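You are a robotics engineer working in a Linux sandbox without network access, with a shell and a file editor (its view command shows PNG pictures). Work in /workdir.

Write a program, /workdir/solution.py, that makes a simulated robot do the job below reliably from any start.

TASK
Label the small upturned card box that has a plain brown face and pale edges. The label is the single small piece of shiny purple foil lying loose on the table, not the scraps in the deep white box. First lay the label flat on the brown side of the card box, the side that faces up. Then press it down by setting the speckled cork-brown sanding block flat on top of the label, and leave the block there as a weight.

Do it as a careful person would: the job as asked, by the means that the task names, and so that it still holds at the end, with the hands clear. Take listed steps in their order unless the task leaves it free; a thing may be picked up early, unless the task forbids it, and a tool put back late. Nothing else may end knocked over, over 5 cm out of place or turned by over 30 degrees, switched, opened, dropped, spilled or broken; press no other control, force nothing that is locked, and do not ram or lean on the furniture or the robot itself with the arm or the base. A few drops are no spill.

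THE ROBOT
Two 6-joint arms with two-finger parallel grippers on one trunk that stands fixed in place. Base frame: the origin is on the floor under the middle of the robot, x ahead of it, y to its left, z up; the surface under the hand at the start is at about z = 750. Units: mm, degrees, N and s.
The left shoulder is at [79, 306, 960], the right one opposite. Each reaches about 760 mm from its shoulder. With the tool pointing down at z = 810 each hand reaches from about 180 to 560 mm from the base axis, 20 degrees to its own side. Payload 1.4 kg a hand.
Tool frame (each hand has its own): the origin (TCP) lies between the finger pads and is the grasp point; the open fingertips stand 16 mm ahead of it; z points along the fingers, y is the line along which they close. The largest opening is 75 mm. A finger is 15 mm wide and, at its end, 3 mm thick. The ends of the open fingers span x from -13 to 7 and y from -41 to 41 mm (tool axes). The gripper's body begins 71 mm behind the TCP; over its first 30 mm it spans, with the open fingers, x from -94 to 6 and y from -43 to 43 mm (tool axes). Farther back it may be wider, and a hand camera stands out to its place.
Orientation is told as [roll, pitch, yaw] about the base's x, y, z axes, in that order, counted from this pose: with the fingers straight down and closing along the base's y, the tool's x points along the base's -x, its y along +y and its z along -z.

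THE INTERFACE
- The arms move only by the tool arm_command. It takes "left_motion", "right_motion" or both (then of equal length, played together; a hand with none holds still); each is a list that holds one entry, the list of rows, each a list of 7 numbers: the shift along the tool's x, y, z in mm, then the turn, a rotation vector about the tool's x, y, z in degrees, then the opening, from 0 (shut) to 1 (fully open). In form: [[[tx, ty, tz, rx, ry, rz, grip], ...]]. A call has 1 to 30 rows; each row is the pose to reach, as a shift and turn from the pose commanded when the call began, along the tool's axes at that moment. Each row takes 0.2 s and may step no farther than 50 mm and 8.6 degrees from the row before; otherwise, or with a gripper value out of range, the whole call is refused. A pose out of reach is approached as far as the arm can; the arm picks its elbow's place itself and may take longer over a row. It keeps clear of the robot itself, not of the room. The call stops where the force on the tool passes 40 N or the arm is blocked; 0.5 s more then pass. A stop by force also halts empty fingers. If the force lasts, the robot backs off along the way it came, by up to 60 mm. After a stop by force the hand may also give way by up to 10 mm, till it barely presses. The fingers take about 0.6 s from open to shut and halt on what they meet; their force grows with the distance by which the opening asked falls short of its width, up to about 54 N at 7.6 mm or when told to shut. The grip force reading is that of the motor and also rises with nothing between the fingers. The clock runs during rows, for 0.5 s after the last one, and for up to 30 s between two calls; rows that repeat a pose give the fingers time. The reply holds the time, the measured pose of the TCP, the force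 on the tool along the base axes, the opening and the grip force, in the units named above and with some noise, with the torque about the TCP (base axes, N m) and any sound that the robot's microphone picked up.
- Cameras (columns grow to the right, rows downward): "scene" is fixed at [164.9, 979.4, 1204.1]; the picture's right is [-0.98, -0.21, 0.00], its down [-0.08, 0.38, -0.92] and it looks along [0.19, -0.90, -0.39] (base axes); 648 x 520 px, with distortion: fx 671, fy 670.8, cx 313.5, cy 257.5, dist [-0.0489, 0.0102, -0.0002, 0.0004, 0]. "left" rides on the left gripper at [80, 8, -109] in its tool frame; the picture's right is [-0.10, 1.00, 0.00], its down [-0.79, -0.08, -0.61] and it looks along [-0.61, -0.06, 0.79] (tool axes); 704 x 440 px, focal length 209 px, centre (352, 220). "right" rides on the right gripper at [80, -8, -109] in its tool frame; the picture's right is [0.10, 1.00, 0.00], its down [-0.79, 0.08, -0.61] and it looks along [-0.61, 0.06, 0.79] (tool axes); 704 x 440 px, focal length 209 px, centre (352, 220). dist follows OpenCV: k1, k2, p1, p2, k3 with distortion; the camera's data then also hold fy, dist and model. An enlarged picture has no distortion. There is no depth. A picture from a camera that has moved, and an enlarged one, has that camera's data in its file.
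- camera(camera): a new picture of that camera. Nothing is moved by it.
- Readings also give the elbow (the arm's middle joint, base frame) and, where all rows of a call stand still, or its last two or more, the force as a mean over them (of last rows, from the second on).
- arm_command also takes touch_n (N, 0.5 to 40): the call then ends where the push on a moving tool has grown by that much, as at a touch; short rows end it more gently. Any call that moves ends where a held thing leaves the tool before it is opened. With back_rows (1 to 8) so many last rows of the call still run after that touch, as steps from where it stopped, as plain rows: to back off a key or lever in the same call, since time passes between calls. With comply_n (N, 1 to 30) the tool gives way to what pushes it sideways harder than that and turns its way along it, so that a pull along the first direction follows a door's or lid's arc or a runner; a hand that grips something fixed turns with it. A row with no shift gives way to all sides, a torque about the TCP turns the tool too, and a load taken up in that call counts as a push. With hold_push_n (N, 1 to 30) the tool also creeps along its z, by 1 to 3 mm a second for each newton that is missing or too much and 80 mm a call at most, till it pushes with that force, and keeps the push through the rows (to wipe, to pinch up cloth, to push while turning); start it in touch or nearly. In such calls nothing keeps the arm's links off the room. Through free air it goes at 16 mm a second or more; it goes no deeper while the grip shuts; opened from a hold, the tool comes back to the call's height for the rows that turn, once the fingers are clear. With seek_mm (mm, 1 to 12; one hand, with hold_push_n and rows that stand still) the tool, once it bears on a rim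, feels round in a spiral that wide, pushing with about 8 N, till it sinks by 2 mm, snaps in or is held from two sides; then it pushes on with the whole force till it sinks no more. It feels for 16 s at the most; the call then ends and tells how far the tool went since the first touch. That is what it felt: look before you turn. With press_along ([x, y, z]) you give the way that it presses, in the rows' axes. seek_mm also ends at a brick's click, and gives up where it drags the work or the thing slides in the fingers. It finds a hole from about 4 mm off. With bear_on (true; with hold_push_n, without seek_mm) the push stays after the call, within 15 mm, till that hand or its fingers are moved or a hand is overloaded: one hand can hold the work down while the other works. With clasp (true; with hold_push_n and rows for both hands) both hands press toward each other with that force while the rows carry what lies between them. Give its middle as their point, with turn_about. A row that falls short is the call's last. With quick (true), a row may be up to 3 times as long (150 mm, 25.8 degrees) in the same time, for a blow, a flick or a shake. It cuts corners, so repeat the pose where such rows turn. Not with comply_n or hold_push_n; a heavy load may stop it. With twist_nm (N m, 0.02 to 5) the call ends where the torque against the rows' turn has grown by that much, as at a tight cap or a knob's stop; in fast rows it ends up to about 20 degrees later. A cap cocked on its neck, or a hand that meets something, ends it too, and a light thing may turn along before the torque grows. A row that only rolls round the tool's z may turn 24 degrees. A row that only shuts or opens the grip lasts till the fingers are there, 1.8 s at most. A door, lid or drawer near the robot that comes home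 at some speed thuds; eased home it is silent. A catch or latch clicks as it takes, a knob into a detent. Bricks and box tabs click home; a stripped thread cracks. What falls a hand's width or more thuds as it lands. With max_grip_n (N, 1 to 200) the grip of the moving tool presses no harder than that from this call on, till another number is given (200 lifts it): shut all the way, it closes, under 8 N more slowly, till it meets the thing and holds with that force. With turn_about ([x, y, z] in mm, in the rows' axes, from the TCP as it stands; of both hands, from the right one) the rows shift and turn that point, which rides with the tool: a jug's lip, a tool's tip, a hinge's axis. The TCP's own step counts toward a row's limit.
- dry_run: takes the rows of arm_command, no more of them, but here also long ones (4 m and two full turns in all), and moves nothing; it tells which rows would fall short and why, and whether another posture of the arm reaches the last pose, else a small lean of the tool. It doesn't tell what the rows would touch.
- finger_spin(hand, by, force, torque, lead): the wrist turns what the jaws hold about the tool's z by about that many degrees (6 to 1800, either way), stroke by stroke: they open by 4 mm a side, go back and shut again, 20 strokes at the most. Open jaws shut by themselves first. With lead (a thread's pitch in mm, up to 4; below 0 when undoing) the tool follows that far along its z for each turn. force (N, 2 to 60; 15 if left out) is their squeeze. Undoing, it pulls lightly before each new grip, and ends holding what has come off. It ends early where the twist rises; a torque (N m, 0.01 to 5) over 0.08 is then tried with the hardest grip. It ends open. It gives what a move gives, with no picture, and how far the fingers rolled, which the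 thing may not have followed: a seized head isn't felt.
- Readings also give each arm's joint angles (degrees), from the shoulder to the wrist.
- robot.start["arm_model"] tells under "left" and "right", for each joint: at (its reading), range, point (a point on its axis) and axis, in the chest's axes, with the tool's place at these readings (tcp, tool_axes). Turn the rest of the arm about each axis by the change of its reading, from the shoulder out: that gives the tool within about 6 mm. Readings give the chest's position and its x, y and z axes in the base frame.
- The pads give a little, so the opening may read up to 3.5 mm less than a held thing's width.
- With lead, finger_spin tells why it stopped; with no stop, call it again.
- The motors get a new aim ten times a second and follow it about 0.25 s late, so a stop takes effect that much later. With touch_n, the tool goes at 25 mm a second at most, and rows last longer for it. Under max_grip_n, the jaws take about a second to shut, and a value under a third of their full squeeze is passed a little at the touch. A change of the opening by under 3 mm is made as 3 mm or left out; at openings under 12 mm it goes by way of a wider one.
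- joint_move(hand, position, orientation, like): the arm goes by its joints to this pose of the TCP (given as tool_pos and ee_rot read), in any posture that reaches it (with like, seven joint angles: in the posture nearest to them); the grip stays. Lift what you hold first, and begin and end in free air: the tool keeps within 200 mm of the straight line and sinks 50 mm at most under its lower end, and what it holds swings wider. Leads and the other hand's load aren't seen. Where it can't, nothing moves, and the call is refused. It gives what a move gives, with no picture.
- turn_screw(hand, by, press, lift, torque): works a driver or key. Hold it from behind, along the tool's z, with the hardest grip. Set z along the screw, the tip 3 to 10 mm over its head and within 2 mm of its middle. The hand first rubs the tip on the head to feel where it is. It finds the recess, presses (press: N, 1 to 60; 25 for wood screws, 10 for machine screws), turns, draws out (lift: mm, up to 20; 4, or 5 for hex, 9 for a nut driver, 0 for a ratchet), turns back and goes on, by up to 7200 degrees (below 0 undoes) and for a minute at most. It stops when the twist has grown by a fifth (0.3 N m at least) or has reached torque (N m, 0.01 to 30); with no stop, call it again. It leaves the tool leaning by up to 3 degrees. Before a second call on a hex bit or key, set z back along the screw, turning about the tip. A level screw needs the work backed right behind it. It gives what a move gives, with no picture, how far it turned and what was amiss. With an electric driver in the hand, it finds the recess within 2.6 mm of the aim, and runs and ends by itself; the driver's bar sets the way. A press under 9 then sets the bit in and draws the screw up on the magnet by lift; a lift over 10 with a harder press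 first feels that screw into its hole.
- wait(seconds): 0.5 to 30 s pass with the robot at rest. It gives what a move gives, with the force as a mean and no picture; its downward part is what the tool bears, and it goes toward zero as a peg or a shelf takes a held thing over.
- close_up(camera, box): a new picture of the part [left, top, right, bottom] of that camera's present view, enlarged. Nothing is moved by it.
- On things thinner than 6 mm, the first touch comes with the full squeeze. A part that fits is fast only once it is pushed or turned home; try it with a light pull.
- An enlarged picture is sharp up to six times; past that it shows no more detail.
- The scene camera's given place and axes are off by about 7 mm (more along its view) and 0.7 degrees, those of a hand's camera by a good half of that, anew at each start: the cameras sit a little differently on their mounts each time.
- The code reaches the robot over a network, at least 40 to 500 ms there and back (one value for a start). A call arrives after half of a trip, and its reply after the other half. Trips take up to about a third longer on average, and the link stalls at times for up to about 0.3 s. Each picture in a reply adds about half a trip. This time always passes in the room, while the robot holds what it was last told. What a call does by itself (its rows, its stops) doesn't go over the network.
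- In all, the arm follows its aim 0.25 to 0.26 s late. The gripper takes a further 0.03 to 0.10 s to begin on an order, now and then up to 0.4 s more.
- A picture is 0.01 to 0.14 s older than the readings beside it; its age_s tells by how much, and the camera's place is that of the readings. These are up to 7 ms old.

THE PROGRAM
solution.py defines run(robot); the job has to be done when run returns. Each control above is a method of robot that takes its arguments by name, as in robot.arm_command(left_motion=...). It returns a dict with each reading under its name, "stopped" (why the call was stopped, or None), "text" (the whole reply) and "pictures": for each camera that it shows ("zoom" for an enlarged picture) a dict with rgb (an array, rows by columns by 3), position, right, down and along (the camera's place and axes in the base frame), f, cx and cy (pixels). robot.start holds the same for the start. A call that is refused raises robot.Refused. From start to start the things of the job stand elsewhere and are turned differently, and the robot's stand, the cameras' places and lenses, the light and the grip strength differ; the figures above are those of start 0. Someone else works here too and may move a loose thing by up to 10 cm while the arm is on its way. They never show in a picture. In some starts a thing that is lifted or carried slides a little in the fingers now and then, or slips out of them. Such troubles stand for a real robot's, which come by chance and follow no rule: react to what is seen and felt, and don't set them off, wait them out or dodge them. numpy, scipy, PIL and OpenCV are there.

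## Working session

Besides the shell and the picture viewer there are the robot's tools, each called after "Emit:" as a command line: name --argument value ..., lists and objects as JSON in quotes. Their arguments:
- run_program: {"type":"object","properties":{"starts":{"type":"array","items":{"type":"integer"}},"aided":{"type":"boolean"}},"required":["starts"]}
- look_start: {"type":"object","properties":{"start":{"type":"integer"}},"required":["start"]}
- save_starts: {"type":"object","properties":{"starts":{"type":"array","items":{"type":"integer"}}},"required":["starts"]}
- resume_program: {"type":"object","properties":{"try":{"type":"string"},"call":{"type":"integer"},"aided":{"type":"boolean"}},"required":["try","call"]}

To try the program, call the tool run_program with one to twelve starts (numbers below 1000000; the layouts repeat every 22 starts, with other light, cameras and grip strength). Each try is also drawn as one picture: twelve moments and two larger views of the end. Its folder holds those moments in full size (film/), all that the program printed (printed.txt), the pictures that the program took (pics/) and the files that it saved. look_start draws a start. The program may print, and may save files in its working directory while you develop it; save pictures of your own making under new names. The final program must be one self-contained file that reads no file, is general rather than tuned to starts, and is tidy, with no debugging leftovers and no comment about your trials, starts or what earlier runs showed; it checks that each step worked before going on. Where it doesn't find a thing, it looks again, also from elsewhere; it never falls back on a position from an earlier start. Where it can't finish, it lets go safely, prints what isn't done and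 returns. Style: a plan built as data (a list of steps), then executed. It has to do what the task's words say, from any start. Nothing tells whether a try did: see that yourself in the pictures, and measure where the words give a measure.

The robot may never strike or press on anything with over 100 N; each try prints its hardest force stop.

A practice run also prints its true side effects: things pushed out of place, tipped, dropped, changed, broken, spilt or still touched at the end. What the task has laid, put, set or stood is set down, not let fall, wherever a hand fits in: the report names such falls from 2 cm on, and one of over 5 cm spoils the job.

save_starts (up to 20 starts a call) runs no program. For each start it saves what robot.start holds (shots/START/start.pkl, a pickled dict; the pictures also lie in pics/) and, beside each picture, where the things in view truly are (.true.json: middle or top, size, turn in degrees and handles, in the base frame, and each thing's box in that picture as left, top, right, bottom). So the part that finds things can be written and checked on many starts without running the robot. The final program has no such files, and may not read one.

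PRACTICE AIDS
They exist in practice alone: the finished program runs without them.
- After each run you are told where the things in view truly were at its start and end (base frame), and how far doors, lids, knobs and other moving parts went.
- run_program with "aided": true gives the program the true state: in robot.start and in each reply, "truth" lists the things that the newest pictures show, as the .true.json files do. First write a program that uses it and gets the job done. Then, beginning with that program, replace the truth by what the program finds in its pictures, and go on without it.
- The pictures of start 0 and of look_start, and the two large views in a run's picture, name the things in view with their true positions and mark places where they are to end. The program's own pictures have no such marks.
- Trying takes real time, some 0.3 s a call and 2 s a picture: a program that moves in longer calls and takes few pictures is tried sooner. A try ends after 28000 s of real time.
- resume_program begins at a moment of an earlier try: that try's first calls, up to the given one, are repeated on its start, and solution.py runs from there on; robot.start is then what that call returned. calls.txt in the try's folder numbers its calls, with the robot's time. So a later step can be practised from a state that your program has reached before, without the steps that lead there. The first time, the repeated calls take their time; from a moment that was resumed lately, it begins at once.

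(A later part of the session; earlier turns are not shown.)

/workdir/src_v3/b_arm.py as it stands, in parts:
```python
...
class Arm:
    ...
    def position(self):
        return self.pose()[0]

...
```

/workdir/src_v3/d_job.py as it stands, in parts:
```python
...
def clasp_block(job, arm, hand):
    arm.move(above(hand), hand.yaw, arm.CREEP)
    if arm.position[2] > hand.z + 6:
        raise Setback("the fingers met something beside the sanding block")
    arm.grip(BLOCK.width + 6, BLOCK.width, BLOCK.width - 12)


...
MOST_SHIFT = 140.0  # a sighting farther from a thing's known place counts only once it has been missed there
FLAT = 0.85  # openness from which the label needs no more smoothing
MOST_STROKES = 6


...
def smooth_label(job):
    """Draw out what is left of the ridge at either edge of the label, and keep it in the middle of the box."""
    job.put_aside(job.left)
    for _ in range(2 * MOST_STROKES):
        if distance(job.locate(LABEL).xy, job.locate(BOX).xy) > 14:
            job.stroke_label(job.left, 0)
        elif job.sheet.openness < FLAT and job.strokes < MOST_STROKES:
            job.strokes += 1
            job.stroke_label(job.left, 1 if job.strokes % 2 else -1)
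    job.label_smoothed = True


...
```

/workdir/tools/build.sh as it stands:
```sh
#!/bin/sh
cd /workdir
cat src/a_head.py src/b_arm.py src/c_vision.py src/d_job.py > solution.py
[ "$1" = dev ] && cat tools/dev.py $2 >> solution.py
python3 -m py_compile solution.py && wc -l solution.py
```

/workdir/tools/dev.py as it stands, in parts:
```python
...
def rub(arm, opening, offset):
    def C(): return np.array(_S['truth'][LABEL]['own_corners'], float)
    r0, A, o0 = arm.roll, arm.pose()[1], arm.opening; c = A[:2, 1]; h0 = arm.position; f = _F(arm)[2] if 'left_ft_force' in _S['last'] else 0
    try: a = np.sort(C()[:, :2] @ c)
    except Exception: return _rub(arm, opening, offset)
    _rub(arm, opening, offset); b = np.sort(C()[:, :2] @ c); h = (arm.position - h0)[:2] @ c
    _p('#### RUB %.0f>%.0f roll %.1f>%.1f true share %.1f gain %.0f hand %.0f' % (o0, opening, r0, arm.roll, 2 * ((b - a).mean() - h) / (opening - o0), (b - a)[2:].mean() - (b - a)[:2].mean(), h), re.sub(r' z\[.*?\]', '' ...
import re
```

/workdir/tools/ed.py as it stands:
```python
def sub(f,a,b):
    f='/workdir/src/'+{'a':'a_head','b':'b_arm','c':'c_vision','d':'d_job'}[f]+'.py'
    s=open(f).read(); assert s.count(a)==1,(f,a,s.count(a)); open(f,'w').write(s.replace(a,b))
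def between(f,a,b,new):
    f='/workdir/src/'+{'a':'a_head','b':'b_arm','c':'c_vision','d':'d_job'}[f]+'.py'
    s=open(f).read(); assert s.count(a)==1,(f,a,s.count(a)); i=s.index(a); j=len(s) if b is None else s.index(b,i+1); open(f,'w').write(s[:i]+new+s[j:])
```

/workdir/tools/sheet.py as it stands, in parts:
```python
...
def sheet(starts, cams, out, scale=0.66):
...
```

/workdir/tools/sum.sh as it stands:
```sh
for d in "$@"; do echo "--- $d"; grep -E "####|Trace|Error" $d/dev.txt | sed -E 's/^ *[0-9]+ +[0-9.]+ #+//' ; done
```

```bash
cd /workdir && sed -n 10,16p runs/044_start51/calls.txt | cut -c1-200; sed -n 12,18p runs/037_start57/calls.txt | cut -c1-200; cat > solution.py <<'E'
import numpy as np
def run(robot):
    def show(o):
        for t in o.get('truth') or []:
            if t['name']=='offcut of foil' and t['centre'][1]>-100: print(t['centre'], t.get('lies_open'), o.get('left_grip_width'), o.get('left_tool_pos'))
    show(robot.start)
    o=robot.arm_command(left_motion=[[[0,0,-k*4.0,0,0,0,0] for k in range(1,8)]]); show(o)
    o=robot.arm_command(left_motion=[[[0,0,-k*15.0,0,0,0,0] for k in range(1,7)]]); show(o)
    o=robot.arm_command(left_motion=[[[0,k*15.0,0,0,0,0,0] for k in (1,2,3,2,1,0)]]); show(o)
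E
```

```text
10 17.4 s arm_command
11 19.5 s arm_command
12 27.1 s arm_command
13 27.2 s camera
14 28.9 s arm_command
15 31.2 s arm_command
16 32.6 s arm_command
12 23.7 s arm_command
13 26.5 s arm_command
14 34.1 s arm_command
15 36.1 s arm_command
16 38.9 s arm_command
17 40.7 s arm_command
18 42.6 s arm_command
```

Emit:
resume_program --try "044_start51" --call 12 --aided true

```text
start 51: the program ran to its end; ended at 33 s after 3 calls; force stops 0; side effects: none; picture: runs/045_start51/film.png
truly, at the start (base frame, mm): offcut of foil middle [325.0, 205.0, 754.0], its own corners [[283.0, 211.0, 761.0], [306.0, 169.0, 754.0], [367.0, 200.0, 756.0], [342.0, 241.0, 760.0]], 100% lying open; upturned card box middle [301.0, 296.0, 784.0], turned -75.0 degrees; sanding block middle [433.0, 61.0, 765.0], turned -20.0 degrees; free end of the tape middle [283.0, -178.0, 828.0], slid to 0.0 (shut 0.0, open 45.0); tape roll middle [367.0, -176.0, 808.0], turned to 0.0 degrees (shut 0.0, open 360.0); red tape dispenser middle [355.0, -176.0, 798.0], turned -89.0 degrees; swivel lid middle [498.0, 343.0, 780.0], turned to 128.7 degrees (shut 0.0, open 135.0); wooden box middle [319.0, 630.0, 846.0], turned 159.0 degrees; swivel lid middle [323.0, 646.0, 851.0], turned to -0.0 degrees (shut 0.0, open 135.0); wooden pot middle [498.0, 278.0, 761.0], turned -80.0 degrees; wooden pot middle [440.0, 188.0, 758.0], turned -50.0 degrees; wooden box middle [500.0, 255.0, 763.0], turned -86.0 degrees; swivel lid middle [256.0, 662.0, 810.0], turned to -0.0 degrees (shut 0.0, open 135.0); small patterned box middle [332.0, -247.0, 758.0], turned -92.0 degrees; wooden box middle [360.0, 677.0, 823.0], turned -70.0 degrees; swivel lid middle [447.0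, 656.0, 866.0], turned to -0.0 degrees (shut 0.0, open 135.0)
truly, at the end (base frame, mm): offcut of foil middle [325.0, 206.0, 754.0], its own corners [[292.0, 214.0, 758.0], [317.0, 177.0, 763.0], [354.0, 197.0, 765.0], [334.0, 237.0, 763.0]], 75% lying open; upturned card box middle [301.0, 296.0, 784.0], turned -75.0 degrees; sanding block middle [433.0, 61.0, 765.0], turned -20.0 degrees; wooden pot middle [440.0, 188.0, 758.0], turned -50.0 degrees; wooden box middle [500.0, 255.0, 763.0], turned -86.0 degrees; red gift box lid middle [336.0, -366.0, 783.0], turned -93.0 degrees; wooden pot middle [498.0, 278.0, 761.0], turned -80.0 degrees; free end of the tape middle [283.0, -178.0, 828.0], slid to 0.0 (shut 0.0, open 45.0); swivel lid middle [498.0, 343.0, 780.0], turned to 128.7 degrees (shut 0.0, open 135.0); small patterned box middle [332.0, -247.0, 758.0], turned -92.0 degrees; offcut of foil middle [511.0, -316.0, 933.0], its own corners [[472.0, -277.0, 920.0], [499.0, -371.0, 932.0], [552.0, -355.0, 946.0], [526.0, -263.0, 927.0]], 100% lying open; tape roll middle [367.0, -176.0, 808.0], turned to 0.0 degrees (shut 0.0, open 360.0); ball of spoilt foil middle [499.0, -256.0, 910.0], turned 98.0 degrees; ball of spoilt foil middle [520.0, -303.0, 911.0], turned -168.0 degrees; red tape dispenser middle [355.0, -176.0, 798.0], turned -89.0 degrees; ball of spoilt foil middle [548.0, -243.0, 910.0], turned 51.0 degrees
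truly, parts that move: free end of the tape slides from 0 (shut) to 45 (open) mm: 0 at the start, 0 to 0 on the way, 0 at the end; tape roll turns from 0 (shut) to 360 (open) degrees: 0 at the start, 0 to 0 on the way, 0 at the end; swivel lid turns from 0 (shut) to 135 (open) degrees: 128.7 at the start, 128.7 to 128.7 on the way, 128.7 at the end; swivel lid turns from 0 (shut) to 135 (open) degrees: -0 at the start, -0 to -0 on the way, -0 at the end; swivel lid turns from 0 (shut) to 135 (open) degrees: -0 at the start, -0 to -0 on the way, -0 at the end; swivel lid turns from 0 (shut) to 135 (open) degrees: -0 at the start, -0 to -0 on the way, -0 at the end; swivel lid turns from 0 (shut) to 135 (open) degrees: 128.7 at the start, 128.7 to 128.7 on the way, 128.7 at the end
[326.0, 205.0, 754.0] 0.73 0.0 [322.8, 202.0, 767.0]
[325.0, 206.0, 754.0] 0.75 0.0 [317.8, 205.0, 781.3]
[325.0, 206.0, 754.0] 0.75 0.0 [318.5, 202.7, 870.5]
[325.0, 206.0, 754.0] 0.75 0.0 [320.3, 201.7, 873.9]
```

```bash
cd /workdir && sh tools/sum.sh runs/044_* | grep -E "^---|END|RUB|smoo|withdrawn foil" | sed -E 's/ z\[[^]]*\]//; s/ ft\[.*//; s/true share//' | cut -c1-125
```

```text
--- runs/044_start35
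 RUB 28>0 roll -0.6>-0.8  -0.3 gain -16 hand -0 foil[277, 59, 753] L47/54 W47/45 y23 o0.83
 RUB 12>36 roll -0.8>-0.7  0.6 gain 0 hand 0 foil[273, 253, 822] L47/55 W47/45 y6 o0.82
   withdrawn foil[274, 253, 822] L47/57 W48/46 y7 o0.85
   withdrawn foil[264, 252, 822] L49/57 W48/46 y8 o0.81
 RUB 28>48 roll -0.7>-1.0  -0.7 gain 1 hand 1 foil[261, 251, 821] L49/59 W48/48 y6 o0.93
   withdrawn foil[262, 251, 821] L48/60 W49/48 y5 o0.90
 RUB 28>48 roll -1.0>-1.3  -0.8 gain 0 hand 1 foil[259, 258, 821] L51/59 W47/49 y10 o0.88
   withdrawn foil[259, 258, 821] L50/60 W48/49 y10 o0.88
 RUB 28>48 roll -1.3>-1.2  0.5 gain 0 hand 0 foil[265, 261, 821] L51/60 W48/49 y10 o0.88
   withdrawn foil[266, 261, 821] L51/59 W48/49 y10 o0.90
 RUB 28>48 roll -1.2>-0.9  0.7 gain 1 hand -1 foil[275, 268, 821] L51/60 W48/50 y9 o0.88
   withdrawn foil[275, 268, 821] L51/59 W48/49 y9 o0.87
   withdrawn foil[264, 254, 821] L50/59 W48/49 y7 o0.84
 RUB 28>48 roll -0.9>-0.6  0.6 gain 0 hand 1 foil[273, 254, 821] L50/59 W48/49 y7 o0.90
   withdrawn foil[273, 254, 821] L50/59 W48/49 y7 o0.90
 RUB 29>49 roll -0.6>-0.8  -0.7 gain -0 hand 1 foil[270, 257, 821] L51/59 W48/49 y11 o0.88
   withdrawn foil[270, 258, 821] L51/59 W48/49 y12 o0.85
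 smoo foil[270, 258, 821] L51/59 W48/49 y12 o0.85 
 END t378 foil[270, 258, 819] L49/60 W48/50 y12 o0.88 card[261.0, 256.0, 784.0] y-82.0
--- runs/044_start45
 RUB 28>0 roll -0.6>-0.6  0.1 gain -23 hand -0 foil[325, -47, 755] L48/38 W47/33 y34 o0.66
 RUB 12>36 roll -0.6>-0.5  0.2 gain 4 hand -0 foil[343, 167, 822] L56/50 W45/40 y86 o0.78
   withdrawn foil[343, 167, 823] L54/46 W46/38 y88 o0.77
 RUB 25>45 roll -0.5>-0.4  0.2 gain 1 hand -0 foil[351, 170, 823] L55/49 W46/44 y86 o0.77
   withdrawn foil[350, 170, 822] L54/47 W46/44 y87 o0.76
   withdrawn foil[340, 164, 822] L54/48 W46/44 y88 o0.76
 RUB 25>45 roll -0.4>-0.3  0.5 gain 1 hand 1 foil[335, 170, 822] L57/49 W46/47 y89 o0.78
   withdrawn foil[334, 170, 822] L56/49 W47/47 y90 o0.80
 RUB 25>45 roll -0.3>-0.6  -0.5 gain 6 hand 0 foil[339, 164, 821] L59/58 W48/47 y93 o0.93
   withdrawn foil[338, 163, 821] L58/57 W49/48 y94 o0.95
 RUB 29>49 roll -0.6>-0.5  0.2 gain 1 hand 0 foil[337, 166, 821] L60/57 W48/48 y95 o0.95
   withdrawn foil[337, 165, 821] L58/57 W48/48 y95 o0.95
 RUB 27>47 roll -0.5>-0.4  0.4 gain -0 hand 0 foil[341, 169, 821] L58/57 W49/48 y95 o0.92
   withdrawn foil[340, 169, 821] L59/56 W49/48 y95 o0.93
 RUB 28>48 roll -0.4>-0.3  0.1 gain 1 hand 0 foil[339, 169, 821] L60/57 W49/47 y93 o0.95
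   withdrawn foil[339, 169, 821] L58/57 W48/48 y93 o0.94
 smoo foil[339, 169, 821] L58/57 W48/48 y93 o0.94 
 END t412 foil[339, 170, 819] L67/59 W49/48 y89 o1.00 card[336.0, 165.0, 784.0] y174.0
--- runs/044_start46
 RUB 28>0 roll -0.6>-0.6  0.0 gain -28 hand 1 foil[374, 155, 754] L38/38 W46/46 y22 o0.65
 RUB 12>36 roll -0.6>-0.9  -0.4 gain 9 hand 1 foil[433, 328, 823] L49/56 W43/44 y16 o0.79
   withdrawn foil[432, 329, 823] L48/53 W43/43 y16 o0.76
 RUB 26>46 roll -0.9>-1.0  -0.3 gain 5 hand 1 foil[433, 325, 822] L50/63 W42/45 y19 o0.84
   withdrawn foil[434, 325, 822] L49/62 W43/46 y18 o0.84
 RUB 32>52 roll -1.0>-1.4  -0.4 gain 1 hand 1 foil[432, 325, 822] L52/63 W44/47 y18 o0.86
   withdrawn foil[432, 325, 822] L51/63 W43/46 y18 o0.88
 RUB 32>52 roll -1.4>-1.3  0.4 gain -0 hand 1 foil[440, 325, 822] L51/63 W43/47 y20 o0.86
   withdrawn foil[440, 326, 822] L50/63 W43/46 y19 o0.88
 RUB 31>51 roll -1.3>-1.3  0.2 gain 1 hand 1 foil[444, 328, 822] L51/63 W43/45 y19 o0.86
   withdrawn foil[444, 328, 822] L51/63 W44/46 y18 o0.86
 RUB 31>51 roll -1.3>-1.7  -0.8 gain -1 hand 1 foil[439, 324, 822] L49/63 W43/46 y18 o0.88
   withdrawn foil[439, 324, 822] L51/62 W43/46 y17 o0.86
 RUB 32>52 roll -1.7>-1.6  0.6 gain 1 hand 0 foil[447, 328, 823] L53/63 W41/48 y21 o0.89
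   withdrawn foil[447, 328, 823] L52/64 W41/48 y21 o0.88
 smoo foil[447, 328, 823] L52/64 W41/48 y21 o0.88 
 END t413 foil[447, 328, 819] L51/64 W48/49 y21 o0.92 card[434.0, 332.0, 784.0] y101.0
--- runs/044_start50
 RUB 28>0 roll -0.6>-0.9  -0.2 gain -22 hand 0 foil[376, 57, 755] L46/42 W39/39 y35 o0.72
 RUB 12>36 roll -0.9>-0.6  1.0 gain -0 hand -1 foil[339, 188, 824] L47/44 W40/40 y-8 o0.76
   withdrawn foil[339, 188, 824] L46/44 W40/40 y-8 o0.76
 RUB 23>43 roll -0.6>-0.0  1.0 gain 1 hand 0 foil[350, 180, 823] L46/51 W42/47 y-12 o0.79
   withdrawn foil[350, 180, 823] L46/49 W42/45 y-9 o0.81
   withdrawn foil[330, 193, 822] L48/50 W42/46 y-9 o0.83
 RUB 23>43 roll -0.0>0.1  0.3 gain 1 hand 1 foil[335, 196, 821] L52/51 W49/47 y-12 o0.84
   withdrawn foil[335, 196, 821] L51/50 W48/47 y-13 o0.83
 RUB 24>44 roll 0.1>0.4  0.8 gain 0 hand -0 foil[343, 193, 822] L51/51 W48/50 y-12 o0.86
   withdrawn foil[343, 193, 821] L51/50 W48/48 y-11 o0.86
 RUB 24>44 roll 0.4>0.3  -0.3 gain 1 hand 1 foil[342, 195, 821] L53/52 W49/49 y-10 o0.85
   withdrawn foil[342, 195, 821] L52/51 W49/49 y-10 o0.83
 RUB 23>43 roll 0.3>0.3  -0.2 gain 2 hand 0 foil[341, 193, 822] L51/55 W48/49 y-12 o0.87
   withdrawn foil[341, 193, 821] L51/52 W49/48 y-12 o0.85
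 RUB 26>46 roll 0.3>0.2  -0.0 gain 0 hand 1 foil[345, 196, 821] L53/53 W49/48 y-12 o0.86
   withdrawn foil[344, 196, 821] L51/52 W48/48 y-12 o0.85
 smoo foil[344, 196, 821] L51/52 W48/48 y-12 o0.85 
 END t338 foil[344, 196, 819] L51/53 W49/50 y-11 o0.87 card[333.0, 193.0, 784.0] y-100.0
--- runs/044_start51
 RUB 28>0 roll -0.6>-0.7  -0.1 gain -22 hand 0 foil[326, 205, 754] L46/42 W44/46 y29 o0.73
 RUB 19>0 roll -0.7>-0.8  -0.1 gain -15 hand 1 foil[326, 206, 754] L33/35 W47/40 y22 o0.50
 RUB 12>36 roll -0.8>-0.4  0.7 gain -0 hand -1 foil[308, 297, 823] L37/35 W45/38 y10 o0.56
   withdrawn foil[308, 297, 823] L37/35 W46/39 y9 o0.58
 RUB 14>34 roll -0.4>-0.2  0.6 gain 1 hand 1 foil[316, 296, 823] L37/37 W46/40 y17 o0.57
   withdrawn foil[316, 296, 823] L37/38 W46/40 y17 o0.57
   withdrawn foil[304, 295, 823] L37/37 W47/40 y17 o0.57
 RUB 14>34 roll -0.2>0.1  0.7 gain -0 hand -1 foil[309, 306, 823] L36/37 W46/39 y27 o0.56
   withdrawn foil[309, 306, 823] L37/38 W46/40 y27 o0.55
 RUB 14>34 roll 0.1>0.4  0.6 gain 1 hand 0 foil[317, 309, 822] L35/40 W48/37 y25 o0.59
   withdrawn foil[317, 309, 822] L36/40 W48/36 y25 o0.58
   withdrawn foil[302, 294, 822] L35/37 W48/37 y26 o0.56
 RUB 14>34 roll 0.4>0.5  0.4 gain -0 hand -0 foil[303, 304, 822] L36/37 W48/37 y43 o0.55
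   withdrawn foil[303, 304, 822] L35/37 W48/38 y43 o0.56
 RUB 14>34 roll 0.5>0.5  0.0 gain 5 hand -0 foil[303, 304, 822] L40/42 W48/38 y45 o0.64
   withdrawn foil[302, 304, 822] L37/41 W48/37 y43 o0.61
 RUB 14>34 roll 0.5>0.7  -0.2 gain 14 hand -0 foil[292, 306, 822] L52/47 W46/39 y43 o0.76
   withdrawn foil[292, 306, 822] L50/47 W46/42 y42 o0.75
   withdrawn foil[300, 298, 823] L51/46 W46/40 y42 o0.77
 smoo foil[300, 298, 823] L51/46 W46/40 y42 o0.77 
 END t380 foil[302, 298, 819] L58/47 W48/40 y42 o0.80 card[302.0, 297.0, 784.0] y-75.0
--- runs/044_start52
 RUB 28>0 roll -0.6>-0.6  -0.0 gain -27 hand 2 foil[423, 207, 754] L39/41 W48/44 y19 o0.69
 RUB 12>36 roll -0.6>-1.1  -0.6 gain 5 hand 4 foil[440, 328, 823] L47/55 W44/44 y82 o0.82
   withdrawn foil[439, 328, 823] L46/53 W43/43 y81 o0.77
 RUB 28>48 roll -1.1>-1.6  -0.9 gain 0 hand 4 foil[440, 322, 822] L46/58 W47/45 y86 o0.83
   withdrawn foil[439, 322, 823] L46/58 W46/45 y84 o0.81
 RUB 28>48 roll -1.6>-2.0  -0.7 gain 3 hand 3 foil[436, 319, 823] L51/61 W48/47 y82 o0.92
   withdrawn foil[434, 319, 822] L52/60 W49/47 y81 o0.88
 RUB 31>51 roll -2.0>-2.4  -0.8 gain 1 hand 2 foil[437, 312, 823] L52/63 W47/45 y79 o0.93
   withdrawn foil[437, 313, 822] L52/63 W48/46 y78 o0.89
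   withdrawn foil[440, 331, 822] L51/63 W48/46 y78 o0.90
 RUB 33>53 roll -2.4>-2.3  1.0 gain -0 hand -1 foil[440, 342, 822] L53/64 W49/48 y81 o0.92
   withdrawn foil[439, 342, 822] L52/64 W49/48 y83 o0.90
 RUB 34>54 roll -2.3>-1.8  0.9 gain 1 hand -2 foil[442, 350, 822] L54/65 W48/47 y82 o0.96
   withdrawn foil[440, 350, 822] L53/64 W49/47 y83 o0.94
   withdrawn foil[439, 333, 821] L53/64 W49/47 y87 o0.92
 smoo foil[439, 333, 821] L53/64 W49/47 y87 o0.92 
 END t288 foil[438, 334, 819] L51/65 W49/49 y88 o0.96 card[437.0, 332.0, 784.0] y-3.0
```

```bash
cd /workdir && ls -la tools | awk '{print $5,$8,$9}' | column -c 160; ls runs | cut -c1-3 | uniq -c | tr '\n' ';' | tr -s ' '; for f in tools/x*.py; do echo "== $f: $(head -c 260 $f | tr '\n' '|')"; done | cut -c1-260
```

```text
 1 003; 1 004; 1 005; 1 006; 3 007; 1 008; 1 009; 1 010; 2 011; 4 012; 3 013; 1 014; 2 015; 4 016; 6 017; 3 018; 3 019; 1 020; 4 021; 3 022; 3 023; 5 024; 6 025; 3 026; 6 027; 1 028; 1 029; 2 030; 4 031; 6 032; 4 033; 5 034; 5 035; 4 036; 8 037; 8 038; 6 039; 6 040; 6 041; 6 042; 7 043; 6 044; 1 045;== tools/x1.py: |# experiment: pinch variants with close-ups|PRESS,SPREAD=10.0,28.0|_Z=[]|def _zoom(arm,tag,box=(272,130,432,250)):|    im=arm.robot.close_up(camera=arm.side,box=list(box))['pictures']['zoom']['rgb']|    im=cv2.resize(np.ascontiguousarray(im[..
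== tools/x2.py: |# experiment: edge pinch with close-ups|PRESS,SPREAD,OFF=7.0,24.0,-34.0|_Z=[]|def _zoom(arm,tag,box=(252,120,452,260)):|    im=arm.robot.close_up(camera=arm.side,box=list(box))['pictures']['zoom']['rgb']|    im=cv2.resize(np.ascontiguousarray(
== tools/x20.py: |def _corners(): return np.array(_S['truth'][LABEL]['own_corners'], float)|def _sweep(job):|    arm = job.left|    place = job.hover_over(arm, LABEL)|    hand = hand_place(place, GRASPS[LABEL].hold, arm.yaw)|    arm.grip(28.0)|    s = ''|    f
== tools/x21.py: |PLAN[:] = PLAN[:6]|
== tools/x3.py: |# experiment: quick pinch|PRESS,SPREAD=6.0,24.0|def pinch_label(job, arm, hand):|    arm.grip(SPREAD)|    arm.bear_down(hand, press=PRESS)|    arm.calibration.learn_height(arm.linkage.pose(arm.joints)[0][2], hand.z)|    arm.grip(0.0); _p('####
== tools/x4.py: |def _stroke(job, arm, edge, first, last):|    label = job.hover_over(arm, LABEL)|    hand = moved(hand_place(label, GRASPS[LABEL].hold, arm.yaw), (edge, 0.0))|    arm.grip(first)|    arm.bear_down(hand, LIGHT)|    arm.bear_down(hand._replace(x
== tools/x5.py: |def _stroke(job, arm, edge, first, last, step, press):|    label = job.hover_over(arm, LABEL)|    hand = moved(hand_place(label, GRASPS[LABEL].hold, arm.yaw), (edge, 0.0))|    arm.grip(first)|    arm.bear_down(hand, LIGHT)|    arm.bear_down(ha
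== tools/x6.py: |GRASPS[LABEL] = GRASPS[LABEL]._replace(hold=Hold((0.0, 7.0), 90.0, 1.0))|PINCHES[:] = [(6.0, 27.0), (10.0, 27.0)]|MOST_SETBACKS = 2|del PLAN[5:]|
== tools/x7.py: |def pinch_label(job, arm, hand):|    press, spread = [(6.0, 30.0), (10.0, 30.0), (10.0, 34.0)][job.missed_pinches]|    arm.grip(spread)|    arm.bear_down(hand, press)|    arm.calibration.learn_height(arm.linkage.pose(arm.joints)[0][2], hand.z)
== tools/xh.py: |def _zoom(job, cam, p, half):|    r = job.left.robot|    if cam == 'scene':|        c = r.start['pictures'][cam]; d = np.array(p) - c['position']; z = d @ c['along']|        u = c['cx'] + c['f'] * d @ c['right'] / z; v = c['cy'] + c['f'] * d @bash: column: command not found
```

```bash
cd /workdir && PYTHONPATH=tools python3 - <<'E'
from ed import *
sub('d', "if arm.position[2] > hand.z + 6:", "if arm.position[2] > hand.z + 10:")
sub('d', '''FLAT = 0.85  # openness from which the label needs no more smoothing
MOST_STROKES = 6
''', '''FLAT = 6 * [0.85] + 6 * [0.74]  # for each stroke in turn, the openness from which the label does not need it
''')
sub('d', '''    for _ in range(2 * MOST_STROKES):
''', '''    for _ in range(2 * len(FLAT)):
''')
sub('d', '''        elif job.sheet.openness < FLAT and job.strokes < MOST_STROKES:
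''', '''        elif job.strokes < len(FLAT) and job.sheet.openness < FLAT[job.strokes]:
''')
sub('d', '''    job.label_smoothed = True
''', '''    if job.sheet.openness < FLAT[-1]:
        print("The label keeps a crease that stroking does not take out.")
    job.label_smoothed = True
''')
E
sh tools/build.sh dev; grep -n -A14 "^def smooth_label" solution.py
```

```text
1334 solution.py
1157:def smooth_label(job):
1158-    """Draw out what is left of the ridge at either edge of the label, and keep it in the middle of the box."""
1159-    job.put_aside(job.left)
1160-    for _ in range(2 * len(FLAT)):
1161-        if distance(job.locate(LABEL).xy, job.locate(BOX).xy) > 14:
1162-            job.stroke_label(job.left, 0)
1163-        elif job.strokes < len(FLAT) and job.sheet.openness < FLAT[job.strokes]:
1164-            job.strokes += 1
1165-            job.stroke_label(job.left, 1 if job.strokes % 2 else -1)
1166-    if job.sheet.openness < FLAT[-1]:
1167-        print("The label keeps a crease that stroking does not take out.")
1168-    job.label_smoothed = True
1169-
1170-
1171-def weigh_down(job):
```

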